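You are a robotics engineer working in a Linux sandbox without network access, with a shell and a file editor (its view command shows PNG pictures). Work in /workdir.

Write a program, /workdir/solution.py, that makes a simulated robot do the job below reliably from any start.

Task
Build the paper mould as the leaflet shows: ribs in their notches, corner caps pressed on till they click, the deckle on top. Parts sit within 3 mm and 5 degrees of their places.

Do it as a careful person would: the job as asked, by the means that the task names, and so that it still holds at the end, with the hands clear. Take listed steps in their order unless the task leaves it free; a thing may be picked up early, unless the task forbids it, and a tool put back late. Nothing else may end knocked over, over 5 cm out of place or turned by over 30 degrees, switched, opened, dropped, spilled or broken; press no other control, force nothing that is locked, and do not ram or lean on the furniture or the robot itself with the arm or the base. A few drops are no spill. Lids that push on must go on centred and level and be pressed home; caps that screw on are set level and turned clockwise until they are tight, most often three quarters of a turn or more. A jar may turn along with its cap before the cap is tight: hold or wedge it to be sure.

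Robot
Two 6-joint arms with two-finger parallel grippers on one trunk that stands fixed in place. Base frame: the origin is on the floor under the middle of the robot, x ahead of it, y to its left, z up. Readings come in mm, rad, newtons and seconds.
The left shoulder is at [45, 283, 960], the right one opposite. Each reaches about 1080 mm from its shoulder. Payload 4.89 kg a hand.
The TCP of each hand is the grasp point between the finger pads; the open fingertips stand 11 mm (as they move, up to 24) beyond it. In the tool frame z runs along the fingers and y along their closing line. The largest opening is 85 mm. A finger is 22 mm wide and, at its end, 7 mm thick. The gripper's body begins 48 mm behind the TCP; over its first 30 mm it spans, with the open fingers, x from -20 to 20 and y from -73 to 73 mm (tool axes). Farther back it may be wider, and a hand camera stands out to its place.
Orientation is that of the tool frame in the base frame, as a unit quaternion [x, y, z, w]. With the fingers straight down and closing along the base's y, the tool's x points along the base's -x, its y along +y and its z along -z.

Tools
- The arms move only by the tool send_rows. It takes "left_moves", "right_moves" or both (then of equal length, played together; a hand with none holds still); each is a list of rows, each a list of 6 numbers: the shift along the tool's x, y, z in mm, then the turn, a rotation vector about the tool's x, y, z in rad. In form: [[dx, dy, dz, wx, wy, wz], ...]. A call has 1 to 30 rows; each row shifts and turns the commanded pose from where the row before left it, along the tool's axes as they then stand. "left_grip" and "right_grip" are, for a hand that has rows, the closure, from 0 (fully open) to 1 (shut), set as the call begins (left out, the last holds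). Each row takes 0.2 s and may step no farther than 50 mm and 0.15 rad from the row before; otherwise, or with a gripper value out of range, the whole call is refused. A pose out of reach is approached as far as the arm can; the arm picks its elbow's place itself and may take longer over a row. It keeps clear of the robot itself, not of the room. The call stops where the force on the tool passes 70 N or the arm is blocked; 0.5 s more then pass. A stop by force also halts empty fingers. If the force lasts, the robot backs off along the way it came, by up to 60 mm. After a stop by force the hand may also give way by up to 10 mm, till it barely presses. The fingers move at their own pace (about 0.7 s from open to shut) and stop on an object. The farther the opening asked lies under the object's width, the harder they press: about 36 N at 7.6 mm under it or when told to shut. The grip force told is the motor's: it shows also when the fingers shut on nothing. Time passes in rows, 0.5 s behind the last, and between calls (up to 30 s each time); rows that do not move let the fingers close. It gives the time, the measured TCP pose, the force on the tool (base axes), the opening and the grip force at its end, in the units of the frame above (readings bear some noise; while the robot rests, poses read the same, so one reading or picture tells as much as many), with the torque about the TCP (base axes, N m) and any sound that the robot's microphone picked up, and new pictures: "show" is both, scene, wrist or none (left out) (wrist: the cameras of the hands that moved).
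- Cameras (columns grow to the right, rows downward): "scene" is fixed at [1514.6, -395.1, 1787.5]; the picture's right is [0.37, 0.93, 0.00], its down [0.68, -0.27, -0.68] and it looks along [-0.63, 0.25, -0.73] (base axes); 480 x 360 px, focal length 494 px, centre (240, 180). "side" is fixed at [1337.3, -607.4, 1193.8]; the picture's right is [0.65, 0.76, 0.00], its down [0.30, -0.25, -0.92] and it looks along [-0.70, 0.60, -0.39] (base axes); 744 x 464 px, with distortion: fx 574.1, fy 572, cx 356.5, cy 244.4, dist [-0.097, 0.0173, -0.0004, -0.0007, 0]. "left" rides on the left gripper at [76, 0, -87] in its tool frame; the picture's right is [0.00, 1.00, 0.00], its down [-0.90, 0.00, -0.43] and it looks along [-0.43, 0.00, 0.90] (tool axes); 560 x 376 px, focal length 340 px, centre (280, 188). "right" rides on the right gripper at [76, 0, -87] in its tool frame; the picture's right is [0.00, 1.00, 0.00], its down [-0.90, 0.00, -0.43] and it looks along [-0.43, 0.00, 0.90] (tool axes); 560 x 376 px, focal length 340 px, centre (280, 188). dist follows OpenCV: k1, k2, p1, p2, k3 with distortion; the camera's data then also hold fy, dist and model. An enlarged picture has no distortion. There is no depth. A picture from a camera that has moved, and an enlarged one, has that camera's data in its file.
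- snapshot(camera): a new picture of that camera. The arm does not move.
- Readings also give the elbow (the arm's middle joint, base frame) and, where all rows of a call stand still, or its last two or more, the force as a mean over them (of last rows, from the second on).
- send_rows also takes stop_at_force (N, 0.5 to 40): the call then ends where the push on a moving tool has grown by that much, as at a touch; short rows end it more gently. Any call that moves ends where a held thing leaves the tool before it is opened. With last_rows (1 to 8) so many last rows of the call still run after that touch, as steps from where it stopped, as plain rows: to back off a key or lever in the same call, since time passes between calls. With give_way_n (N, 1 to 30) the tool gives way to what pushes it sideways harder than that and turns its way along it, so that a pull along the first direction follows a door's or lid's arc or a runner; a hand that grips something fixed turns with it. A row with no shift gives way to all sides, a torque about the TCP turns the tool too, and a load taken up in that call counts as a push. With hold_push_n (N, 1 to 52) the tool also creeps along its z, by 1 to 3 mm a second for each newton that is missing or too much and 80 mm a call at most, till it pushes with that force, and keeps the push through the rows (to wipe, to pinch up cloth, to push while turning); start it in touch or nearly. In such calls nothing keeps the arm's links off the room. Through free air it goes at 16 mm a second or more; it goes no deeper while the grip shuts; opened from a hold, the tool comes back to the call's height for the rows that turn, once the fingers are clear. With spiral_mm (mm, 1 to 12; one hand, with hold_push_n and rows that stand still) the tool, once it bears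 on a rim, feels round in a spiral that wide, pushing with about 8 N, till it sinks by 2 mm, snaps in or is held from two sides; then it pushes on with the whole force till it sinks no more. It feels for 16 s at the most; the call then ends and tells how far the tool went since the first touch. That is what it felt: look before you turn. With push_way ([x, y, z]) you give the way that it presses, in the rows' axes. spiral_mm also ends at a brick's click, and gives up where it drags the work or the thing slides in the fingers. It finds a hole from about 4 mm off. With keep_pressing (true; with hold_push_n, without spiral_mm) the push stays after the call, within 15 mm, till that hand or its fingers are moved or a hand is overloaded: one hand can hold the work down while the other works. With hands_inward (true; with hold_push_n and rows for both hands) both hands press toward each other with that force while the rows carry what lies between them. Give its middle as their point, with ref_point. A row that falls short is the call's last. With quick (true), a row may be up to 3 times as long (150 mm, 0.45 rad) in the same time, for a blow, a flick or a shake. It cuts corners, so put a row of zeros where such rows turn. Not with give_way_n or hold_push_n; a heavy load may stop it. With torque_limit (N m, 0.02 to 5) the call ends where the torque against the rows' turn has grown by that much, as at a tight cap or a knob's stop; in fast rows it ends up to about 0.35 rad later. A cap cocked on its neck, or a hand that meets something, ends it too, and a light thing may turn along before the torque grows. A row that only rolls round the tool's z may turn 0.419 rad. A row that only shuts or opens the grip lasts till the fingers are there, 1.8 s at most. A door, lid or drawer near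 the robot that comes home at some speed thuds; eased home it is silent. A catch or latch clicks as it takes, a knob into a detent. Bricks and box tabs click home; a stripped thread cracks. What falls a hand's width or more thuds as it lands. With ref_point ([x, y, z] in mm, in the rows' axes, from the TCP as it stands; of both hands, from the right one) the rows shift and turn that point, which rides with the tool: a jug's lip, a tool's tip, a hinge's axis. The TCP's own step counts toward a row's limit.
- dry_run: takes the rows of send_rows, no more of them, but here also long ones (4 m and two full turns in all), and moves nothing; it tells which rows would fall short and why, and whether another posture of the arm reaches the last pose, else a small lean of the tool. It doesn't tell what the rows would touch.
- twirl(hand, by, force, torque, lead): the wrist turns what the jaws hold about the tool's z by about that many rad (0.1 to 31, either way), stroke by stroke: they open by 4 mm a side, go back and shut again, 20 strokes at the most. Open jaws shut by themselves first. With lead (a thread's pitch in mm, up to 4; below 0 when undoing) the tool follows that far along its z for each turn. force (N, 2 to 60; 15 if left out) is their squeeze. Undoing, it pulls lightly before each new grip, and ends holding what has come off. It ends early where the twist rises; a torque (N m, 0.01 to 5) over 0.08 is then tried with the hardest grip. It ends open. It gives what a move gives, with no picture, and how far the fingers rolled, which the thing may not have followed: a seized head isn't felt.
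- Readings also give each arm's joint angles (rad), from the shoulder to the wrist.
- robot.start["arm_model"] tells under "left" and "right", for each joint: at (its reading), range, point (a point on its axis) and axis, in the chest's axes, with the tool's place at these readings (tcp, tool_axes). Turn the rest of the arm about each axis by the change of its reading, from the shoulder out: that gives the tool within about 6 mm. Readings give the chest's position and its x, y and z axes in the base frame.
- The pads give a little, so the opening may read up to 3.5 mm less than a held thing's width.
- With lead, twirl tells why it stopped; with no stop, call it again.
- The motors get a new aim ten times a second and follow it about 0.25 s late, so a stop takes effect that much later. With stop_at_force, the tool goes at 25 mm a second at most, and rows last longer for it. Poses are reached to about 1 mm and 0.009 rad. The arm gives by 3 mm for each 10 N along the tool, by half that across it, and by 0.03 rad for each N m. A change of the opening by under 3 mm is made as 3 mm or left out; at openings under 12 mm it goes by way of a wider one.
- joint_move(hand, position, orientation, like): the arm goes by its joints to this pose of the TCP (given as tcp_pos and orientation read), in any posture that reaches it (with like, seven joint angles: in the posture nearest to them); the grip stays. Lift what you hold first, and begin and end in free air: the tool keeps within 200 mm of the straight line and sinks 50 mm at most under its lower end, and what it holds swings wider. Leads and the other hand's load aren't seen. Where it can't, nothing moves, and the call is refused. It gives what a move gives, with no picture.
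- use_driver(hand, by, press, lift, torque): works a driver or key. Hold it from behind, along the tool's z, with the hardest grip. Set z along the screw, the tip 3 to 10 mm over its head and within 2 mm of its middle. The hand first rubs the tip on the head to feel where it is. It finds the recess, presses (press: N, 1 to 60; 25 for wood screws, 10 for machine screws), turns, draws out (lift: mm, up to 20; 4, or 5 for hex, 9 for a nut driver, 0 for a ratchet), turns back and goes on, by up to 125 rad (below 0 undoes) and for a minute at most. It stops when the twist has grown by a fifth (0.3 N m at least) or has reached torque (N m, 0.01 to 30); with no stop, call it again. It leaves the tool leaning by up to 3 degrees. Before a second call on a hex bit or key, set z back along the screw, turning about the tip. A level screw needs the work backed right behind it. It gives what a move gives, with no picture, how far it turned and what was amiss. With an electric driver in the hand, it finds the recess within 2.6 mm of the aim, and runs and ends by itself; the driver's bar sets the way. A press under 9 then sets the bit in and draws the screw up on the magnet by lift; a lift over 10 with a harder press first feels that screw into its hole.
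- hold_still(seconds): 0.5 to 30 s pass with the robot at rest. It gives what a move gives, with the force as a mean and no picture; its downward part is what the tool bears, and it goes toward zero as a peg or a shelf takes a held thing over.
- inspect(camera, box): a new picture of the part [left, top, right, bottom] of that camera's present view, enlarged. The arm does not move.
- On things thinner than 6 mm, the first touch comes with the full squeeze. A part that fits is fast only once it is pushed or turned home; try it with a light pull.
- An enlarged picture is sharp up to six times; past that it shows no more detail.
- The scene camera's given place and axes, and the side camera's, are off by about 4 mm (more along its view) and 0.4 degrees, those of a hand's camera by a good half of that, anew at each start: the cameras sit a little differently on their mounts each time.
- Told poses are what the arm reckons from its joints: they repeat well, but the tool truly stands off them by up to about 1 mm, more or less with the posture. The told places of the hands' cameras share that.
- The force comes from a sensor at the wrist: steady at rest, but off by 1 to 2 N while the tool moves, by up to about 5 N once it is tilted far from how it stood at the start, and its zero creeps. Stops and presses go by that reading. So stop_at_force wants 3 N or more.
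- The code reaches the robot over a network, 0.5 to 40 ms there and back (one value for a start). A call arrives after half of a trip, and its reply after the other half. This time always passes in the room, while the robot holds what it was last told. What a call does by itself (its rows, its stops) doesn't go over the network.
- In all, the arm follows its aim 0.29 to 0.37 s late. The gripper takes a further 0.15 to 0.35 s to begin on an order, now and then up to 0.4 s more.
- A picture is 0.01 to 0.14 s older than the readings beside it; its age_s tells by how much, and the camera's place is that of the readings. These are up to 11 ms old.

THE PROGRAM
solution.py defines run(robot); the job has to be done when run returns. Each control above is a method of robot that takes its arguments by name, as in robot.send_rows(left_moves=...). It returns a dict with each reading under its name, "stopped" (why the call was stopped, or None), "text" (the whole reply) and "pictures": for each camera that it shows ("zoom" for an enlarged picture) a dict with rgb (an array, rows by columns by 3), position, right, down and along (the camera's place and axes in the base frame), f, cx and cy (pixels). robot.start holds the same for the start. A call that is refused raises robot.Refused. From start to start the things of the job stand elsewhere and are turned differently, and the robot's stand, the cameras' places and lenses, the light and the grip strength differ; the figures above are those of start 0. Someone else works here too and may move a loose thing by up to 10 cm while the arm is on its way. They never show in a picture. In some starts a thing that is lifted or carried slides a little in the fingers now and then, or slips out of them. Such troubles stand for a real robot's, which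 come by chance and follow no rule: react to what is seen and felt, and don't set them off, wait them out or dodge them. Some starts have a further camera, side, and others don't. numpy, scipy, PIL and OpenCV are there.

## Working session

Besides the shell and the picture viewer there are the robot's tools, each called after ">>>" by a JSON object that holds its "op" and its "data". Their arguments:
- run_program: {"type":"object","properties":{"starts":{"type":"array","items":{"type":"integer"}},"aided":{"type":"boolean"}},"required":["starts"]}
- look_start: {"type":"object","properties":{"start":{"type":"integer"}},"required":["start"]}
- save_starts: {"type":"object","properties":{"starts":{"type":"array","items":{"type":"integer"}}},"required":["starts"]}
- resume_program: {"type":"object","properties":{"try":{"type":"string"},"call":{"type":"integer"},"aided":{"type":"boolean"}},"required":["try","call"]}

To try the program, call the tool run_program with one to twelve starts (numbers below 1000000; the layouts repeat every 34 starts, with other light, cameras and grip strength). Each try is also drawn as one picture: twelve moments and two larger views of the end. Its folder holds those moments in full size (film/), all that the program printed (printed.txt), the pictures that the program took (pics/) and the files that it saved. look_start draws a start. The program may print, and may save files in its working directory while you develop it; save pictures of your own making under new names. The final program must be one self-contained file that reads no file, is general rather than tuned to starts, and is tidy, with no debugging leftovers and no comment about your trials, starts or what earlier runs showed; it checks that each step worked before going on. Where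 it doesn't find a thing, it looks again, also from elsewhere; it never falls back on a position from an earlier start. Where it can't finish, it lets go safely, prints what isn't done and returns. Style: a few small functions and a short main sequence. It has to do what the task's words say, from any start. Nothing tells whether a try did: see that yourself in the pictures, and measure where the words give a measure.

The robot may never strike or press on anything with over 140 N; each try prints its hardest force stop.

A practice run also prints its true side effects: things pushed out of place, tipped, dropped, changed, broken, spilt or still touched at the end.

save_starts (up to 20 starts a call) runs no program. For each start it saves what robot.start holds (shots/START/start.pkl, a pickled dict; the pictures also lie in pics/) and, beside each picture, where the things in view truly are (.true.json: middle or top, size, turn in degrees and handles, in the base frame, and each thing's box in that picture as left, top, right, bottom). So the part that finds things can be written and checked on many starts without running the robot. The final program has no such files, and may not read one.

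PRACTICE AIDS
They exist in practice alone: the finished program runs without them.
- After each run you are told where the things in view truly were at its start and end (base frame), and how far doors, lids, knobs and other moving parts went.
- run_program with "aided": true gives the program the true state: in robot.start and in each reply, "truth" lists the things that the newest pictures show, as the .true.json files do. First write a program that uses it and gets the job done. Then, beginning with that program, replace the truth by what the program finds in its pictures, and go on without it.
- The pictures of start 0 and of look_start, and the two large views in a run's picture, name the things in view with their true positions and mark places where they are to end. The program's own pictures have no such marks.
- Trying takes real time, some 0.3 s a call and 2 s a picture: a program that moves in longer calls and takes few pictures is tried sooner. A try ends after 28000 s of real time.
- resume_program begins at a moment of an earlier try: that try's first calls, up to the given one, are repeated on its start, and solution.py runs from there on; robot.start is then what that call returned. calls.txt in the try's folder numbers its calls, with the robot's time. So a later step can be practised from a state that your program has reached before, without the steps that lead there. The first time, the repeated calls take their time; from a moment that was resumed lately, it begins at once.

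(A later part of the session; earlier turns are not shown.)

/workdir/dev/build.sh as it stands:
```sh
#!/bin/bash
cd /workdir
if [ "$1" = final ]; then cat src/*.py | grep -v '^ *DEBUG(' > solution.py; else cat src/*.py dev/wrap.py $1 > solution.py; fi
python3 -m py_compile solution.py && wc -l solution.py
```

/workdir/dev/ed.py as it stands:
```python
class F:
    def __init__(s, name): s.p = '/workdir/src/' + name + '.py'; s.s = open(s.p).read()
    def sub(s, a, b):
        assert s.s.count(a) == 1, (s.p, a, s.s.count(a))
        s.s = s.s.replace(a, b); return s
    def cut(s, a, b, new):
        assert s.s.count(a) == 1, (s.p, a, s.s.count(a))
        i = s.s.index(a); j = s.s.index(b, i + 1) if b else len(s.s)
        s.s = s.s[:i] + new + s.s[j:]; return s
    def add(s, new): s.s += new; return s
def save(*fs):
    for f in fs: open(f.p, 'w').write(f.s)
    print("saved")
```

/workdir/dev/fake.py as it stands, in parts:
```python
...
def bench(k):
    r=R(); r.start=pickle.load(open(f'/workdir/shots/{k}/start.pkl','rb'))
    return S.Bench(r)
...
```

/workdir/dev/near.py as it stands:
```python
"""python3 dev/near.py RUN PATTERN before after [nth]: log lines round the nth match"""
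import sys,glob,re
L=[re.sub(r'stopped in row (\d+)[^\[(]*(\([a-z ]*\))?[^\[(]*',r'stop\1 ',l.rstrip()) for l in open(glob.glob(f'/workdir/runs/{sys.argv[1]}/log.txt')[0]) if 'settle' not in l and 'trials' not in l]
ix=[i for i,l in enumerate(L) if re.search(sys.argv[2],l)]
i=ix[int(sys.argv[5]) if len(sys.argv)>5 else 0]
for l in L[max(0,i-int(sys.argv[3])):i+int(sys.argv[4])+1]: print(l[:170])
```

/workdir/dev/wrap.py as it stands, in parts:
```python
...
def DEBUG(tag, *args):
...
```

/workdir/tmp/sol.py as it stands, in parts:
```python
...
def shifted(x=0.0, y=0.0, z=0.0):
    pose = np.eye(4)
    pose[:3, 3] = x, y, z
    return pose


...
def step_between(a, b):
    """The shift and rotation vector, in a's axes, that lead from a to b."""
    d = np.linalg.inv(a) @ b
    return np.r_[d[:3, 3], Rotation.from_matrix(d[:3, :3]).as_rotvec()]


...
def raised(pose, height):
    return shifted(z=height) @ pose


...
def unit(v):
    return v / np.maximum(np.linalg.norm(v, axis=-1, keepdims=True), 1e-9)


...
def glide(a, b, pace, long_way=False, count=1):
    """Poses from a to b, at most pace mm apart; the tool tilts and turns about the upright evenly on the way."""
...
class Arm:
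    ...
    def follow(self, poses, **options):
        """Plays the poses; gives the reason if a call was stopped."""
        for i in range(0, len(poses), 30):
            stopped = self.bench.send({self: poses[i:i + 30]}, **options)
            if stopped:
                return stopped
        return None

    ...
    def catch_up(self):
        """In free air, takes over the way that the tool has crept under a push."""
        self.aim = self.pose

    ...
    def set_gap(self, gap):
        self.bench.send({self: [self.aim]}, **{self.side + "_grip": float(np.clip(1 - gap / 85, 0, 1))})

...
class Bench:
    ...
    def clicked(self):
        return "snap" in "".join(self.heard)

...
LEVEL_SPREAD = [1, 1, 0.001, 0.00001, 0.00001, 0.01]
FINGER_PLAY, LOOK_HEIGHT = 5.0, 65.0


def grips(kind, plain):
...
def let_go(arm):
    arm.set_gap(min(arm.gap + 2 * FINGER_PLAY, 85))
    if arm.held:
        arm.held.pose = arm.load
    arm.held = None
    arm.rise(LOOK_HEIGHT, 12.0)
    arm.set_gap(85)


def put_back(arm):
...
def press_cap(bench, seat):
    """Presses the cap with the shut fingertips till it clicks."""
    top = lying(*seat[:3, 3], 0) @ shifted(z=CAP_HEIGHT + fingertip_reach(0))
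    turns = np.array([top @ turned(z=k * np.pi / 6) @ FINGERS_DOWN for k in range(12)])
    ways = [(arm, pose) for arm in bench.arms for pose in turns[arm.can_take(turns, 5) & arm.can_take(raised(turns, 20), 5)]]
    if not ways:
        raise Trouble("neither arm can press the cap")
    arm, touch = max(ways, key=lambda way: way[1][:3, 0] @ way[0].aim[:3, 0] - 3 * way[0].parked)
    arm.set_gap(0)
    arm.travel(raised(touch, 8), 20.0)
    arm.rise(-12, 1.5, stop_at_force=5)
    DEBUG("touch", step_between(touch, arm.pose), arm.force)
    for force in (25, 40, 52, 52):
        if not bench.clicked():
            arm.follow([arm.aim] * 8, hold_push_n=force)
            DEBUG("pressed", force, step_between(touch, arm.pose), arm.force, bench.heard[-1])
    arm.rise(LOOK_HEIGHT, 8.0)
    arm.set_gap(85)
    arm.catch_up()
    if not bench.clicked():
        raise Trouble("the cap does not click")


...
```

```bash
cd /workdir; grep -h "touch\|pressed\|STEP cap\|single <cap\|# *frame" runs/022_start116/log.txt runs/022_start103/log.txt | cut -c1-140; python3 dev/near.py 022_start116 'STEP cap 3' 0 32 | grep -v held | cut -c1-140
```

```text
#393 STEP cap 1
#416 touch [-0.08 0.06 -0.36|0 0 0.3] [-0.1  0.5  1.6]
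#417 pressed 25 [-0.59 -0.22 1.24|-2 -6 0.3] [-2.8  2.6 24.8] snap
#422   single <cap [559.4  -0.  767.3] 0.1> 1.00 [-0.50 0.31 0.00|0 -0 -0.0]
#422 STEP cap 2
#444 touch [1.06 -0.23 -0.59|0 0 6.6] [-0.8  0.3  1.7]
#445 pressed 25 [0.25 -0.23 0.81|-1 -4 6.6] [-5.8  2.  24.9] snap
#450   single <cap [560.  138.3 767.9] 0.1> 1.00 [0.24 -0.29 0.00|-0 -0 -0.0]
#450 STEP cap 3
#473 touch [0.10 0.82 -1.36|2 1 0.3] [-0.3  0.5  1.2]
#474 pressed 25 [-0.53 0.72 0.34|3 -5 0.3] [-5.7  3.3 24.9] snap
#479   single <cap [748.8  -1.2 767.8] 0.1> 1.00 [-0.38 0.27 0.00|0 -0 0.0]
#479 STEP cap 4
#506 touch [-0.66 0.93 -0.65|1 4 0.3] [-0.5 -0.2  1.5]
#507 pressed 25 [-1.34 0.74 0.75|-1 -2 0.3] [-5.1  0.1 24.2] snap
#512   single <cap [748.9 137.5 767.7] -0.2> 1.00 [-0.53 0.12 0.00|-0 0 -0.0]
#313 STEP cap 1
#335 touch [0.52 0.21 -2.27|-3 -3 0.3] [-0.3 -0.3  1. ]
#336 pressed 25 [-0.84 0.06 -1.67|-4 -7 2.2] [-4.1  3.3 24.4] None
#337 pressed 40 [-0.87 0.20 -0.57|-2 -14 0.3] [-6.2  4.3 39.8] snap
#342   single <cap [507.8 -51.1 767. ] 0.3> 1.00 [0.80 0.28 0.00|0 0 0.0]
#342 STEP cap 2
#364 touch [-0.06 0.73 -1.32|4 1 0.3] [-0.3 -0.1  1. ]
#365 pressed 25 [-0.61 0.59 0.08|-4 -1 0.3] [-4.7  2.4 24.6] snap
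#370   single <cap [507.5  87.3 766.2] -0.2> 1.00 [-0.09 0.17 0.00|0 -0 -0.0]
#370 STEP cap 3
#395 touch [0.25 0.35 -1.69|1 4 0.3] [-0.7  0.1  0.8]
#396 pressed 25 [-0.64 0.41 -0.09|-1 -2 0.3] [-5.   2.9 25.1] snap
#401   single <cap [697.  -50.5 767. ] 0.1> 1.00 [-0.21 0.18 0.00|-0 0 -0.0]
#401 STEP cap 4
#423 touch [-1.22 0.32 -1.14|1 -4 4.7] [-0.2  0.5  1.2]
#424 pressed 25 [-2.02 0.33 -0.54|-0 -8 4.7] [-3.7  2.2 24.8] None
#425 pressed 40 [-2.71 0.14 0.56|-1 -10 4.7] [-7.7  3.5 40.9] snap
#430   single <cap [697.   87.7 767.1] -0.6> 1.00 [-0.53 0.14 0.00|-0 0 0.0]
#450 STEP cap 3
#450 fit in <cap [ 512.3 -136.1  740.3] 0.0> left P[-0.   0.  26.5][-180.    0.  150.]
#452 refit <cap [ 512.4 -136.2  740.2] 0.0> 1.00 v452
#456 gripped <cap [ 512.4 -136.2  740.2] 0.0> 12.90 [0.36 -0.06 -0.06|-2 1 -7.8]
#459 frame 0.92 [-0.04 -0.33 -0.19|-1 -1 -0.5] (v459)
#462 frame 0.96 [-0.01 -0.04 -0.12|0 1 -0.1] (v461 v462)
#462 pin 0.86 [-0.39 0.35 -0.00|0 -0 0.0]
#462 align 0 [0.09 -0.97 -0.00|0 0 -7.0] 2.78
#466 frame 0.97 [0.43 -0.38 -0.14|-0 -0 0.3] (v465 v466)
#466 pin 0.86 [-0.40 0.34 -0.00|0 -0 0.0]
#466 align 2 [-0.06 0.06 -0.00|0 0 -0.5] 0.17
#467 lowered 1.36 stop18 [0.1 0.6 1.9] [-0.24 -0.35 1.36|-0 3 -0.3]
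#473 touch [0.10 0.82 -1.36|2 1 0.3] [-0.3  0.5  1.2]
#474 SOUND heard: snap
#474 pressed 25 [-0.53 0.72 0.34|3 -5 0.3] [-5.7  3.3 24.9] snap
#479 frame 0.95 [1.56 -1.16 0.52|-1 -1 2.0] (v478 v479)
#479   single <cap [748.8  -1.2 767.8] 0.1> 1.00 [-0.38 0.27 0.00|0 -0 0.0]
#479 placed <cap [748.8  -1.2 767.8] 0.1> True 0.62 (v478 v479)
#479 STEP cap 4
#479 fit in <cap [ 349.8 -114.   740.6] -0.0> left P[-0.   0.  26.5][-180.    0.  150.]
#481 refit <cap [ 349.2 -114.   740.5] -0.0> 1.00 v481
#485 gripped <cap [ 349.2 -114.   740.5] -0.0> 12.90 [0.02 0.08 0.11|-1 2 2.2]
#488 frame 0.95 [-0.16 0.78 -0.88|1 1 -0.6] (v488)
#491 frame 0.94 [-0.03 0.09 0.40|2 -0 0.4] (v490 v491)
#491 pin 0.94 [-0.65 0.36 -0.00|0 -0 0.0]
#491 align 0 [-1.08 -0.02 -0.00|0 0 -1.7] 3.07
#496 frame 0.96 [0.40 -0.37 0.08|-1 -0 0.9] (v495 v496)
```

```bash
cd /workdir/dev; python3 - <<'EOF'
from ed import *
e=F('e_handle')
e.cut('    for force in (25, 40, 52, 52):\n','    arm.set_gap(85)\n    arm.catch_up()\n    if not bench.clicked','''    touch, inward = arm.aim, unit((arm.base - seat[:3, 3]) * [1, 1, 0])
    for force in (25, 40, 52, 52):
        if not bench.clicked():
            braced = shifted(*inward * SPLAY * force) @ touch
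            arm.follow(glide(arm.aim, braced, 1.0, count=3) + [braced] * 4, hold_push_n=force)
            DEBUG("pressed", force, step_between(touch, arm.pose), arm.force, bench.heard[-1])
    arm.follow(glide(arm.aim, raised(touch, 10), 4.0) + glide(raised(touch, 10), raised(touch, LOOK_HEIGHT), 20.0))
''')
e.sub('''FINGER_PLAY, LOOK_HEIGHT = 5.0, 65.0
''','''FINGER_PLAY, LOOK_HEIGHT = 5.0, 65.0
SPLAY = 0.055  # how far the tool strays away from the shoulder for each newton that it presses down
''')
save(e)
EOF
cd ..; dev/build.sh
```

```text
saved
1710 solution.py
```

>>> {"op": "run_program", "data": {"starts": [124,125,126,127,128,129,130,131,132,133]}}

```text
start 124: the program ran to its end; ended at 593 s after 443 calls; force stops 0; side effects: none; picture: runs/023_start124/film.png
truly, at the start (base frame, mm): labelled side rail middle [650.0, 1.0, 759.0], turned 0.0 degrees; plain side rail middle [681.0, 137.0, 759.0], turned -38.0 degrees; end rail middle [484.0, -53.0, 751.0], turned 3.0 degrees; end rail middle [428.0, -66.0, 751.0], turned -9.0 degrees; mould rib middle [711.0, -117.0, 747.0], turned 32.0 degrees; mould rib middle [1026.0, -66.0, 747.0], turned 134.0 degrees; mould rib middle [852.0, -91.0, 747.0], turned -159.0 degrees; mould rib middle [927.0, -72.0, 747.0], turned 9.0 degrees; wire screen middle [438.0, 137.0, 757.0], turned -4.0 degrees; deckle frame middle [944.0, 132.0, 746.0], turned 154.0 degrees; corner cap middle [530.0, -100.0, 748.0], turned -63.0 degrees; mould leaflet middle [694.0, 372.0, 873.0], turned 2.0 degrees
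truly, at the end (base frame, mm): labelled side rail middle [651.0, 1.0, 759.0], turned 0.0 degrees; plain side rail middle [651.0, 139.0, 759.0], turned 180.0 degrees; end rail middle [557.0, 70.0, 753.0], turned 0.0 degrees; end rail middle [745.0, 70.0, 753.0], turned 0.0 degrees; mould rib middle [600.0, 70.0, 757.0], turned 0.0 degrees; mould rib middle [702.0, 70.0, 757.0], turned -180.0 degrees; mould rib middle [634.0, 69.0, 757.0], turned 180.0 degrees; mould rib middle [668.0, 70.0, 757.0], turned 0.0 degrees; wire screen middle [651.0, 71.0, 765.0], turned 0.0 degrees; deckle frame middle [651.0, 71.0, 773.0], turned 180.0 degrees; corner cap middle [557.0, 1.0, 775.0], turned -63.0 degrees; corner cap middle [745.0, 139.0, 775.0], turned 96.0 degrees; corner cap middle [557.0, 139.0, 775.0], turned -10.0 degrees
The mould is built.

start 125: the program ran to its end; ended at 704 s after 482 calls; force stops 0; side effects: none; picture: runs/023_start125/film.png
truly, at the start (base frame, mm): labelled side rail middle [695.0, 26.0, 759.0], turned 178.0 degrees; plain side rail middle [774.0, -128.0, 757.0], turned -170.0 degrees; end rail middle [541.0, -3.0, 751.0], turned 2.0 degrees; end rail middle [482.0, -62.0, 751.0], turned 7.0 degrees; mould rib middle [687.0, 161.0, 749.0], turned 171.0 degrees; mould rib middle [927.0, -84.0, 747.0], turned -160.0 degrees; mould rib middle [730.0, 156.0, 749.0], turned 2.0 degrees; mould rib middle [1035.0, -98.0, 747.0], turned 27.0 degrees; wire screen middle [397.0, 121.0, 757.0], turned 0.0 degrees; deckle frame middle [961.0, 109.0, 746.0], turned -14.0 degrees; corner cap middle [393.0, -105.0, 748.0], turned 33.0 degrees; corner cap middle [621.0, -140.0, 748.0], turned 108.0 degrees; corner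 cap middle [688.0, -59.0, 748.0], turned 10.0 degrees; corner cap middle [371.0, -37.0, 748.0], turned 72.0 degrees; mould leaflet middle [615.0, 374.0, 873.0], turned -8.0 degrees
truly, at the end (base frame, mm): labelled side rail middle [702.0, 1.0, 759.0], turned 0.0 degrees; plain side rail middle [703.0, 139.0, 759.0], turned -180.0 degrees; end rail middle [608.0, 70.0, 753.0], turned 0.0 degrees; end rail middle [796.0, 70.0, 753.0], turned 0.0 degrees; mould rib middle [685.0, 69.0, 757.0], turned 180.0 degrees; mould rib middle [720.0, 68.0, 757.0], turned 0.0 degrees; mould rib middle [651.0, 69.0, 757.0], turned 180.0 degrees; mould rib middle [753.0, 70.0, 757.0], turned 180.0 degrees; wire screen middle [702.0, 70.0, 765.0], turned 0.0 degrees; deckle frame middle [702.0, 70.0, 773.0], turned 0.0 degrees; corner cap middle [796.0, 1.0, 775.0], turned 34.0 degrees; corner cap middle [609.0, 139.0, 775.0], turned 108.0 degrees; corner cap middle [608.0, 1.0, 775.0], turned 10.0 degrees; corner cap middle [797.0, 139.0, 775.0], turned 72.0 degrees; mould leaflet middle [615.0, 374.0, 873.0], turned -8.0 degrees
The mould is built.

start 126: the program ran to its end; ended at 672 s after 491 calls; force stops 0; side effects: none; picture: runs/023_start126/film.png
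truly, at the start (base frame, mm): labelled side rail middle [650.0, -149.0, 759.0], turned 0.0 degrees; plain side rail middle [664.0, -248.0, 757.0], turned -154.0 degrees; end rail middle [667.0, -56.0, 753.0], turned -63.0 degrees; end rail middle [471.0, -231.0, 751.0], turned 7.0 degrees; mould rib middle [811.0, -238.0, 747.0], turned 5.0 degrees; mould rib middle [817.0, -94.0, 748.0], turned -143.0 degrees; mould rib middle [902.0, -246.0, 747.0], turned 145.0 degrees; mould rib middle [940.0, -107.0, 747.0], turned -42.0 degrees; wire screen middle [392.0, -28.0, 757.0], turned 2.0 degrees; deckle frame middle [960.0, 123.0, 746.0], turned 67.0 degrees; corner cap middle [535.0, -304.0, 748.0], turned -23.0 degrees; corner cap middle [539.0, -222.0, 748.0], turned 50.0 degrees; corner cap middle [549.0, -60.0, 750.0], turned 65.0 degrees; corner cap middle [318.0, -301.0, 748.0], turned -128.0 degrees; mould leaflet middle [576.0, 203.0, 873.0], turned 3.0 degrees
truly, at the end (base frame, mm): labelled side rail middle [651.0, -150.0, 759.0], turned 0.0 degrees; plain side rail middle [653.0, -12.0, 759.0], turned 180.0 degrees; end rail middle [745.0, -81.0, 753.0], turned 179.0 degrees; end rail middle [557.0, -80.0, 753.0], turned -1.0 degrees; mould rib middle [635.0, -82.0, 757.0], turned -1.0 degrees; mould rib middle [601.0, -81.0, 757.0], turned 179.0 degrees; mould rib middle [669.0, -82.0, 757.0], turned 179.0 degrees; mould rib middle [703.0, -82.0, 757.0], turned -1.0 degrees; wire screen middle [652.0, -81.0, 765.0], turned -1.0 degrees; deckle frame middle [652.0, -81.0, 773.0], turned -1.0 degrees; corner cap middle [745.0, -150.0, 775.0], turned -24.0 degrees; corner cap middle [557.0, -149.0, 775.0], turned 50.0 degrees; corner cap middle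 [559.0, -11.0, 775.0], turned 64.0 degrees; corner cap middle [747.0, -12.0, 775.0], turned -128.0 degrees
The mould is built.

start 127: the program ran to its end; ended at 279 s after 180 calls; force stops 0; side effects: none; picture: runs/023_start127/film.png
truly, at the start (base frame, mm): labelled side rail middle [574.0, -13.0, 759.0], turned -83.0 degrees; plain side rail middle [709.0, -130.0, 758.0], turned -135.0 degrees; end rail middle [471.0, -104.0, 751.0], turned 2.0 degrees; end rail middle [426.0, -125.0, 751.0], turned -3.0 degrees; mould rib middle [820.0, -119.0, 747.0], turned 1.0 degrees; mould rib middle [890.0, -139.0, 747.0], turned 32.0 degrees; mould rib middle [916.0, 123.0, 747.0], turned -167.0 degrees; mould rib middle [1027.0, -143.0, 747.0], turned 140.0 degrees; wire screen middle [395.0, 83.0, 757.0], turned 6.0 degrees; deckle frame middle [727.0, 85.0, 748.0], turned -176.0 degrees; corner cap middle [550.0, -198.0, 748.0], turned 164.0 degrees; corner cap middle [538.0, -160.0, 748.0], turned 116.0 degrees; corner cap middle [350.0, -119.0, 748.0], turned -79.0 degrees; corner cap middle [334.0, -158.0, 748.0], turned 134.0 degrees; mould leaflet middle [647.0, 307.0, 873.0], turned -1.0 degrees
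truly, at the end (base frame, mm): labelled side rail middle [650.0, -49.0, 759.0], turned 0.0 degrees; plain side rail middle [687.0, -157.0, 757.0], turned -157.0 degrees; end rail middle [471.0, -104.0, 751.0], turned 2.0 degrees; end rail middle [426.0, -125.0, 751.0], turned -3.0 degrees; mould rib middle [820.0, -119.0, 747.0], turned 1.0 degrees; mould rib middle [890.0, -139.0, 747.0], turned 32.0 degrees; mould rib middle [916.0, 123.0, 747.0], turned -167.0 degrees; mould rib middle [1027.0, -143.0, 747.0], turned 140.0 degrees; wire screen middle [395.0, 83.0, 757.0], turned 6.0 degrees; deckle frame middle [727.0, 85.0, 748.0], turned -176.0 degrees; corner cap middle [550.0, -198.0, 748.0], turned 164.0 degrees; corner cap middle [538.0, -160.0, 748.0], turned 116.0 degrees; corner cap middle [350.0, -119.0, 748.0], turned -79.0 degrees; corner cap middle [334.0, -158.0, 748.0], turned 134.0 degrees
plain side rail: a deckle lies in the way and cannot be moved
plain side rail: a deckle lies in the way and cannot be moved
plain side rail: a deckle lies in the way and cannot be moved
plain side rail: a deckle lies in the way and cannot be moved
plain side rail: a deckle lies in the way and cannot be moved
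Not done: plain side rail, end rail 1, end rail 2, rib 1, rib 2, rib 3, rib 4, screen, cap 1, cap 2, cap 3, cap 4, deckle

start 128: the program ran to its end; ended at 689 s after 511 calls; force stops 0; side effects: none; picture: runs/023_start128/film.png
truly, at the start (base frame, mm): labelled side rail middle [600.0, -99.0, 759.0], turned 0.0 degrees; plain side rail middle [635.0, -211.0, 757.0], turned -178.0 degrees; end rail middle [672.0, 43.0, 753.0], turned 144.0 degrees; end rail middle [330.0, -152.0, 751.0], turned -31.0 degrees; mould rib middle [888.0, -185.0, 747.0], turned 117.0 degrees; mould rib middle [856.0, -112.0, 747.0], turned 80.0 degrees; mould rib middle [738.0, -161.0, 747.0], turned -98.0 degrees; mould rib middle [1013.0, -99.0, 747.0], turned 5.0 degrees; wire screen middle [362.0, 56.0, 757.0], turned -1.0 degrees; deckle frame middle [854.0, 54.0, 746.0], turned 4.0 degrees; corner cap middle [240.0, -62.0, 748.0], turned 11.0 degrees; corner cap middle [474.0, -242.0, 748.0], turned -5.0 degrees; corner cap middle [540.0, -40.0, 750.0], turned 80.0 degrees; corner cap middle [357.0, -256.0, 748.0], turned 33.0 degrees; mould leaflet middle [684.0, 291.0, 873.0], turned 2.0 degrees
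truly, at the end (base frame, mm): labelled side rail middle [601.0, -99.0, 759.0], turned 0.0 degrees; plain side rail middle [601.0, 40.0, 759.0], turned -180.0 degrees; end rail middle [506.0, -30.0, 753.0], turned -180.0 degrees; end rail middle [695.0, -30.0, 753.0], turned 0.0 degrees; mould rib middle [618.0, -30.0, 757.0], turned -180.0 degrees; mould rib middle [584.0, -30.0, 757.0], turned -180.0 degrees; mould rib middle [550.0, -31.0, 757.0], turned 0.0 degrees; mould rib middle [652.0, -31.0, 757.0], turned 0.0 degrees; wire screen middle [601.0, -30.0, 765.0], turned 0.0 degrees; deckle frame middle [601.0, -30.0, 773.0], turned 0.0 degrees; corner cap middle [695.0, 40.0, 775.0], turned 11.0 degrees; corner cap middle [507.0, 39.0, 775.0], turned -5.0 degrees; corner cap middle [507.0, -99.0, 775.0], turned 81.0 degrees; corner cap middle [695.0, -99.0, 775.0], turned 32.0 degrees
end rail 1: the end rail is not in the fingers
The mould is built.

start 129: the program ran to its end; ended at 1201 s after 758 calls; force stops 0; side effects: none; picture: runs/023_start129/film.png
truly, at the start (base frame, mm): labelled side rail middle [583.0, 23.0, 759.0], turned 9.0 degrees; plain side rail middle [665.0, -106.0, 757.0], turned 178.0 degrees; end rail middle [557.0, -50.0, 751.0], turned -87.0 degrees; end rail middle [406.0, -73.0, 751.0], turned -8.0 degrees; mould rib middle [719.0, 198.0, 747.0], turned 89.0 degrees; mould rib middle [852.0, -91.0, 747.0], turned 9.0 degrees; mould rib middle [752.0, -57.0, 747.0], turned 79.0 degrees; mould rib middle [908.0, -80.0, 747.0], turned 14.0 degrees; wire screen middle [354.0, 108.0, 757.0], turned 2.0 degrees; deckle frame middle [947.0, 108.0, 746.0], turned -6.0 degrees; corner cap middle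 [682.0, 76.0, 750.0], turned 65.0 degrees; corner cap middle [465.0, -111.0, 748.0], turned 173.0 degrees; corner cap middle [498.0, 183.0, 748.0], turned 152.0 degrees; corner cap middle [322.0, -16.0, 748.0], turned 178.0 degrees; mould leaflet middle [687.0, 338.0, 873.0], turned 2.0 degrees
truly, at the end (base frame, mm): labelled side rail middle [651.0, 1.0, 759.0], turned 0.0 degrees; plain side rail middle [651.0, 139.0, 759.0], turned -180.0 degrees; end rail middle [557.0, 70.0, 753.0], turned 0.0 degrees; end rail middle [746.0, 70.0, 753.0], turned 0.0 degrees; mould rib middle [720.0, 215.0, 744.0], turned 91.0 degrees; mould rib middle [634.0, 69.0, 757.0], turned 0.0 degrees; mould rib middle [600.0, 70.0, 757.0], turned -180.0 degrees; mould rib middle [668.0, 70.0, 757.0], turned 0.0 degrees; wire screen middle [354.0, 108.0, 757.0], turned 2.0 degrees; deckle frame middle [947.0, 108.0, 746.0], turned -6.0 degrees; corner cap middle [798.0, 71.0, 748.0], turned 64.0 degrees; corner cap middle [465.0, -111.0, 748.0], turned 173.0 degrees; corner cap middle [498.0, 183.0, 748.0], turned 152.0 degrees; corner cap middle [322.0, -16.0, 748.0], turned 178.0 degrees
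rib 3: the right arm did not get to [718. -58. 786.]: stopped in row 4 (right hand): the held thing left the tool; the commanded pose is now the measured one
rib 3: the rib is no longer where it was
rib 4: the rib is not in the fingers
rib 4: the rib is no longer where it was
rib 4: the rib is not in the fingers
rib 4: the rib is not in the fingers
rib 4: no hold takes a rib to its place
Not done: rib 4, screen, cap 1, cap 2, cap 3, cap 4, deckle

start 130: the program ran to its end; ended at 724 s after 530 calls; force stops 0; side effects: none; picture: runs/023_start130/film.png
truly, at the start (base frame, mm): labelled side rail middle [603.0, -84.0, 759.0], turned 1.0 degrees; plain side rail middle [600.0, -199.0, 757.0], turned 171.0 degrees; end rail middle [373.0, -166.0, 751.0], turned 174.0 degrees; end rail middle [630.0, 28.0, 753.0], turned -123.0 degrees; mould rib middle [769.0, -125.0, 747.0], turned 1.0 degrees; mould rib middle [808.0, -188.0, 747.0], turned -6.0 degrees; mould rib middle [990.0, -176.0, 747.0], turned -146.0 degrees; mould rib middle [886.0, -168.0, 747.0], turned -27.0 degrees; wire screen middle [359.0, 29.0, 757.0], turned -1.0 degrees; deckle frame middle [892.0, 33.0, 746.0], turned -86.0 degrees; corner cap middle [532.0, 28.0, 750.0], turned 116.0 degrees; mould leaflet middle [648.0, 259.0, 873.0], turned -1.0 degrees
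truly, at the end (base frame, mm): labelled side rail middle [600.0, -99.0, 759.0], turned 0.0 degrees; plain side rail middle [599.0, 39.0, 759.0], turned -180.0 degrees; end rail middle [505.0, -29.0, 753.0], turned 180.0 degrees; end rail middle [693.0, -30.0, 753.0], turned 0.0 degrees; mould rib middle [549.0, -30.0, 757.0], turned 0.0 degrees; mould rib middle [583.0, -31.0, 757.0], turned 0.0 degrees; mould rib middle [650.0, -29.0, 757.0], turned -180.0 degrees; mould rib middle [616.0, -31.0, 757.0], turned 0.0 degrees; wire screen middle [599.0, -30.0, 765.0], turned 0.0 degrees; deckle frame middle [600.0, -31.0, 773.0], turned 0.0 degrees; corner cap middle [694.0, -99.0, 775.0], turned -140.0 degrees
The mould is built.

start 131: the program ran to its end; ended at 1085 s after 708 calls; force stops 0; side effects: none; picture: runs/023_start131/film.png
truly, at the start (base frame, mm): labelled side rail middle [600.0, -210.0, 757.0], turned 2.0 degrees; plain side rail middle [631.0, -256.0, 757.0], turned -177.0 degrees; end rail middle [531.0, -19.0, 753.0], turned -174.0 degrees; end rail middle [342.0, -298.0, 751.0], turned -87.0 degrees; mould rib middle [600.0, -145.0, 749.0], turned -104.0 degrees; mould rib middle [688.0, -298.0, 747.0], turned -87.0 degrees; mould rib middle [958.0, -246.0, 747.0], turned 90.0 degrees; mould rib middle [802.0, -196.0, 747.0], turned 38.0 degrees; wire screen middle [337.0, 1.0, 757.0], turned 3.0 degrees; deckle frame middle [895.0, 14.0, 746.0], turned 179.0 degrees; corner cap middle [361.0, -215.0, 748.0], turned 79.0 degrees; corner cap middle [454.0, -210.0, 748.0], turned -25.0 degrees; corner cap middle [268.0, -176.0, 748.0], turned 118.0 degrees; corner cap middle [329.0, -226.0, 748.0], turned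 91.0 degrees; mould leaflet middle [681.0, 225.0, 873.0], turned -2.0 degrees
truly, at the end (base frame, mm): labelled side rail middle [601.0, -149.0, 759.0], turned 0.0 degrees; plain side rail middle [600.0, -11.0, 759.0], turned -180.0 degrees; end rail middle [572.0, 20.0, 769.0], turned 90.0 degrees; end rail middle [506.0, -80.0, 753.0], turned 0.0 degrees; mould rib middle [811.0, -111.0, 747.0], turned -104.0 degrees; mould rib middle [688.0, -298.0, 747.0], turned -87.0 degrees; mould rib middle [958.0, -246.0, 747.0], turned 90.0 degrees; mould rib middle [802.0, -196.0, 747.0], turned 38.0 degrees; wire screen middle [337.0, 1.0, 757.0], turned 3.0 degrees; deckle frame middle [895.0, 14.0, 746.0], turned 179.0 degrees; corner cap middle [361.0, -215.0, 748.0], turned 79.0 degrees; corner cap middle [454.0, -210.0, 748.0], turned -25.0 degrees; corner cap middle [268.0, -176.0, 748.0], turned 118.0 degrees; corner cap middle [329.0, -226.0, 748.0], turned 91.0 degrees
end rail 1: the right arm did not get to [506. -80. 828.]: stopped in row 9 (right hand): the held thing left the tool; the commanded pose is now the measured one
end rail 2: the end rail does not go into its place
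end rail 2: the right arm did not get to [695. -79. 829.]: stopped in row 7 (right hand): the held thing left the tool; the commanded pose is now the measured one
end rail 2: no loose end rail is in sight
end rail 2: no loose end rail is in sight
end rail 2: no loose end rail is in sight
Not done: end rail 2, rib 1, rib 2, rib 3, rib 4, screen, cap 1, cap 2, cap 3, cap 4, deckle

start 132: the program ran to its end; ended at 614 s after 441 calls; force stops 0; side effects: none; picture: runs/023_start132/film.png
truly, at the start (base frame, mm): labelled side rail middle [653.0, -44.0, 759.0], turned 0.0 degrees; plain side rail middle [650.0, -155.0, 757.0], turned 180.0 degrees; end rail middle [451.0, -124.0, 751.0], turned 2.0 degrees; end rail middle [620.0, 90.0, 753.0], turned -166.0 degrees; mould rib middle [498.0, -138.0, 747.0], turned -177.0 degrees; mould rib middle [710.0, -216.0, 747.0], turned 89.0 degrees; mould rib middle [879.0, -70.0, 747.0], turned -111.0 degrees; mould rib middle [943.0, -153.0, 747.0], turned 67.0 degrees; wire screen middle [388.0, 94.0, 757.0], turned 5.0 degrees; deckle frame middle [938.0, 72.0, 746.0], turned 2.0 degrees; corner cap middle [372.0, -102.0, 748.0], turned 34.0 degrees; corner cap middle [376.0, -20.0, 748.0], turned -37.0 degrees; corner cap middle [556.0, -197.0, 748.0], turned -12.0 degrees; corner cap middle [316.0, -133.0, 748.0], turned -43.0 degrees; mould leaflet middle [720.0, 317.0, 873.0], turned 3.0 degrees
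truly, at the end (base frame, mm): labelled side rail middle [652.0, -49.0, 759.0], turned 0.0 degrees; plain side rail middle [652.0, 89.0, 759.0], turned 180.0 degrees; end rail middle [558.0, 20.0, 753.0], turned 0.0 degrees; end rail middle [746.0, 20.0, 753.0], turned 0.0 degrees; mould rib middle [601.0, 19.0, 757.0], turned 180.0 degrees; mould rib middle [635.0, 20.0, 757.0], turned 180.0 degrees; mould rib middle [669.0, 20.0, 757.0], turned 180.0 degrees; mould rib middle [703.0, 21.0, 757.0], turned 0.0 degrees; wire screen middle [652.0, 20.0, 765.0], turned 0.0 degrees; deckle frame middle [652.0, 20.0, 773.0], turned 0.0 degrees; corner cap middle [746.0, -49.0, 775.0], turned 34.0 degrees; corner cap middle [558.0, 89.0, 775.0], turned -37.0 degrees; corner cap middle [558.0, -49.0, 775.0], turned -12.0 degrees; corner cap middle [746.0, 89.0, 775.0], turned -44.0 degrees
The mould is built.

start 133: the program ran to its end; ended at 1244 s after 777 calls; force stops 0; side effects: none; picture: runs/023_start133/film.png
truly, at the start (base frame, mm): labelled side rail middle [700.0, -99.0, 759.0], turned 0.0 degrees; plain side rail middle [700.0, -205.0, 757.0], turned -180.0 degrees; end rail middle [707.0, -50.0, 753.0], turned 97.0 degrees; end rail middle [424.0, -116.0, 751.0], turned 66.0 degrees; mould rib middle [1048.0, -164.0, 747.0], turned 63.0 degrees; mould rib middle [853.0, -95.0, 747.0], turned -2.0 degrees; mould rib middle [931.0, -192.0, 747.0], turned -3.0 degrees; mould rib middle [754.0, -144.0, 747.0], turned 97.0 degrees; wire screen middle [473.0, 42.0, 757.0], turned -6.0 degrees; deckle frame middle [1002.0, 18.0, 746.0], turned -176.0 degrees; corner cap middle [551.0, -148.0, 748.0], turned 139.0 degrees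; corner cap middle [619.0, -163.0, 748.0], turned 164.0 degrees; corner cap middle [552.0, -207.0, 748.0], turned 149.0 degrees; corner cap middle [515.0, -235.0, 748.0], turned -152.0 degrees; mould leaflet middle [702.0, 267.0, 873.0], turned 1.0 degrees
truly, at the end (base frame, mm): labelled side rail middle [700.0, -99.0, 759.0], turned 0.0 degrees; plain side rail middle [700.0, 39.0, 759.0], turned 180.0 degrees; end rail middle [606.0, -30.0, 753.0], turned 180.0 degrees; end rail middle [795.0, -30.0, 753.0], turned 0.0 degrees; mould rib middle [872.0, -145.0, 745.0], turned 134.0 degrees; mould rib middle [683.0, -31.0, 757.0], turned 0.0 degrees; mould rib middle [717.0, -31.0, 757.0], turned 0.0 degrees; mould rib middle [649.0, -30.0, 757.0], turned 180.0 degrees; wire screen middle [456.0, 44.0, 757.0], turned -6.0 degrees; deckle frame middle [1002.0, 18.0, 746.0], turned -176.0 degrees; corner cap middle [551.0, -148.0, 748.0], turned 139.0 degrees; corner cap middle [619.0, -163.0, 748.0], turned 164.0 degrees; corner cap middle [552.0, -207.0, 748.0], turned 149.0 degrees; corner cap middle [515.0, -235.0, 748.0], turned -152.0 degrees
rib 4: the right arm did not get to [751. -30. 832.]: stopped in row 7 (right hand): the held thing left the tool; the commanded pose is now the measured one
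rib 4: no loose rib is in sight
rib 4: no loose rib is in sight
rib 4: no loose rib is in sight
rib 4: no loose rib is in sight
Not done: rib 4, screen, cap 1, cap 2, cap 3, cap 4, deckle
```

```bash
cd /workdir; python3 dev/near.py 023_start129 'STEP rib 4' 0 12 | cut -c1-150;  python3 dev/near.py 023_start129 'TROUBLE' 3 5 | cut -c1-190; echo; python3 dev/near.py 023_start131 'TROUBLE' 4 5 | cut -c1-150; python3 dev/near.py 023_start131 'TROUBLE' 3 16 1 | cut -c1-150; echo; python3 dev/near.py 023_start133 'TROUBLE' 4 5 | cut -c1-150; grep trials runs/023_start133/log.txt | tail -4; grep -h "loose" runs/023_start129/log.txt | head -1 | cut -c1-700
```

```text
#346 STEP rib 4
#364 loose (<screen [353.5 107.6 757.2] 2.2> <deckle [946.3 107.6 740.4] -6.2> <cap [497.7 183.1 740.3] -0.0> <cap [797.4  70.3 739.5] -0.2> <cap [321
#364 aside <rib [719.1 204.  741.1] -1.4> P[717.9 -58.1 739.6][ 0.   0.  -1.4] right P[-0.  -9.1 29.8][154.2   0.  180. ]
#366 refit <rib [719.1 203.8 741. ] -1.4> 0.62 v366
#370 gripped <rib [719.1 203.8 741. ] -1.4> 0.00 [-0.54 -0.17 0.47|4 1 2.4]
#370 TROUBLE the rib is not in the fingers
#371 put back P[719.4 194.8 770.3][154.5  -0.1 178.5] 0.00 v371
#378   single <side rail [650.6 138.8 742.4] -179.8> 0.95 [0.01 0.35 0.00|-0 -0 -0.7]
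#378   single <side rail [651.2   1.  742.5] 0.0> 0.94 [-0.04 -0.38 0.00|-0 0 -0.8]
#378 frame 0.91 [-0.06 0.00 0.02|-0 0 0.1] (v376 v377 v378)
#444 loose (<screen [353.5 107.6 757.2] 2.2> <deckle [946.3 107.6 740.4] -6.2> <cap [497.7 183.1 740.3] -0.0> <cap [797.4  70.3 739.5] -0.2> <cap [321
#444 STEP rib 4
#462 loose (<screen [353.5 107.6 757.2] 2.2> <deckle [946.3 107.6 740.4] -6.2> <cap [497.7 183.1 740.3] -0.0> <cap [797.4  70.3 739.5] -0.2> <cap [321
#213 refit <rib [719.1 198.3 739.7] -0.5> 0.95 v213
#217 gripped <rib [719.1 198.3 739.7] -0.5> 8.60 [-0.17 -0.13 0.34|2 -3 1.7]
#219 STOPPED stop4 
#219 TROUBLE the right arm did not get to [718. -58. 786.]: stop4 
#220 put back P[718.7 147.2 819.2][158.3  -0.  179.3] 0.00 v220
#227   single <side rail [650.8 138.8 742.6] -179.8> 0.94 [-0.29 0.33 -0.00|-0 0 -0.9]
#227   single <side rail [651.3   1.1 742.6] 0.0> 0.93 [0.18 0.90 0.00|-0 -0 -0.3]
#227 frame 0.93 [0.10 -0.01 0.06|-1 -1 0.0] (v225 v226 v227)
#236 loose (<screen [353.5 107.6 757.2] 2.2> <deckle [946.3 107.6 740.4] -6.2> <rib [907.8 -79.3 741.2] -76.3> <cap [497.7 183.1 740.3] -0.0> <cap [797.4  70.3 739.5] -0.

#127 fit in <end rail [571.9  65.6 740.1] 5.7> right P[-0.  0. 31.][180.   0. 180.]
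#129 refit <end rail [571.9  65.7 740.4] 5.7> 1.00 v129
#133 gripped <end rail [571.9  65.7 740.4] 5.7> 22.00 [-0.39 -0.05 0.18|-4 -2 -4.7]
#135 STOPPED stop9 
#135 TROUBLE the right arm did not get to [506. -80. 828.]: stop9 
#136 put back P[532.8 -20.5 824. ][-179.9    0.1 -124.2] 0.00 v136
#143   single <side rail [599.6 -10.6 741.6] -179.6> 0.86 [0.01 -0.17 0.00|-0 -0 -10.8]
#143   single <side rail [ 600.2 -149.1  741.6] 0.2> 0.87 [0.22 0.04 0.00|-0 -0 -11.6]
#143 frame 0.88 [-0.00 0.01 0.32|-0 -1 0.0] (v141 v142 v143)
#209 loose (<screen [336.6   1.9 756.1] 3.2> <deckle [893.7  13.2 741.5] -1.2> <end rail [ 342.1 -298.1  741. ] 3.0> <rib [ 811.8 -111.2  738.9] -14.1
#293 frame 0.90 [0.26 0.05 0.00|-1 0 0.6] (v292 v293)
#293 align 1 [0.35 -0.11 -0.00|0 0 3.5] 0.71
#294 lowered 33.63 stop4 [0.6 0.  0.7] [-0.32 -0.03 33.63|3 3 -3.8]
#295 TROUBLE the end rail does not go into its place
#296 put back P[695.  -80.2 810.5][179.8   1.8 -90.2] 22.00 v296
#305   single <side rail [600.4 -10.7 742.4] -179.8> 0.92 [0.05 -0.16 -0.00|-0 -0 10.3]
#305   single <side rail [ 601.  -148.7  742.5] 0.3> 0.93 [0.08 0.46 -0.00|-0 0 13.4]
#305 frame 0.91 [-0.19 -0.01 0.16|2 4 0.1] (v303 v304 v305)
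#314 loose (<screen [336.6   1.9 756.1] 3.2> <deckle [893.7  13.2 741.5] -1.2> <rib [ 811.8 -111.2  738.9] -14.1> <rib [ 803.1 -196.8  739.7] -52.0> <
#314 STEP end rail 2
#314 fit in <end rail [529.7  46.7 741.2] 31.4> right P[-0.  0. 31.][180.   0. 180.]
#317 refit <end rail [530.2  46.4 741.1] 31.4> 0.69 v317
#321 gripped <end rail [530.2  46.4 741.1] 31.4> 22.00 [-0.56 -0.25 -0.38|-6 0 -0.9]
#323 STOPPED stop7 
#323 TROUBLE the right arm did not get to [695. -79. 829.]: stop7 
#324 put back P[628.9 -28.6 825.2][ 179.8    0.1 -113.7] 0.00 v324
#331   single <side rail [600.4 -11.  742.7] -179.7> 0.86 [-0.16 0.26 -0.00|-0 0 -11.9]
#331   single <side rail [ 601.1 -149.   742.6] 0.2> 0.91 [0.28 -0.25 -0.00|-0 -0 10.5]
#331 frame 0.89 [-0.03 0.00 0.01|1 -0 0.2] (v329 v330 v331)
#397 loose (<screen [336.6   1.9 756.1] 3.2> <deckle [893.7  13.2 741.5] -1.2> <rib [ 811.8 -111.2  738.9] -14.1> <rib [ 803.1 -196.8  739.7] -52.0> <

#260 fit in <rib [ 912.7 -206.5  739. ] -26.8> right P[-0.   0.  26.5][180.   0. 180.]
#262 refit <rib [ 912.7 -206.7  738.6] -26.8> 0.97 v262
#266 gripped <rib [ 912.7 -206.7  738.6] -26.8> 8.10 [-0.03 0.38 0.13|1 4 4.5]
#268 STOPPED stop7 
#268 TROUBLE the right arm did not get to [751. -30. 832.]: stop7 
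#269 put back P[ 816.9 -101.8  826.5][179.8  -0.1 115. ] 0.00 v269
#276   single <side rail [700.2  39.3 742.5] 179.9> 0.95 [0.34 0.52 0.00|-0 -0 -0.0]
#276   single <side rail [699.7 -98.8 742.3] -0.1> 0.92 [-0.11 0.46 0.00|-0 0 -0.6]
#276 frame 0.86 [-0.26 -0.01 0.28|0 -2 -0.1] (v274 v275 v276)
#342 loose (<screen [456.7  44.6 756.4] -6.1> <deckle [1002.2   18.6  739.3] 3.6> <cap [ 551.5 -147.5  739.9] 0.0> <cap [ 619.4 -162.8  739.7] 0.0> <c
#714 trials rib 0.70/0.51
#732 trials rib 0.70/0.53
#754 trials rib 0.70/0.54
#772 trials rib 0.69/0.49
#45 loose (<screen [353.5 107.6 757.2] 2.2> <deckle [946.3 107.6 740.4] -6.2> <side rail [ 665.2 -106.   740.8] 178.5> <side rail [583.3  22.4 742.3] 9.4> <end rail [556.9 -50.4 740.2] 3.3> <end rail [405.6 -73.  740.9] 82.5> <rib [907.8 -79.3 741.2] -76.3> <rib [752.4 -57.6 740.2] -10.6> <rib [719.4 198.5 740. ] -0.4> <rib [852.  -91.1 741.2] -81.1> <cap [497.7 183.1 740.3] -0.0> <cap [682.6  76.1 741. ] -0.0> <cap [321.8 -16.4 740.5] 0.0> <cap [ 465.1 -111.2  740.1] 0.0>) ()
```

```bash
cd /workdir/dev; python3 - <<'EOF'
import cv2,glob,numpy as np
ims=[]
for k in (127,129,131,133):
    f=sorted(glob.glob(f'/workdir/runs/023_start{k}/film/*'))[-1]
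    im=cv2.imread(f); ims.append(cv2.resize(im,(640,400)))
cv2.imwrite('/workdir/tmp/a.png',np.vstack([np.hstack(ims[:2]),np.hstack(ims[2:])]))
EOF
```

```text
(no output)
```

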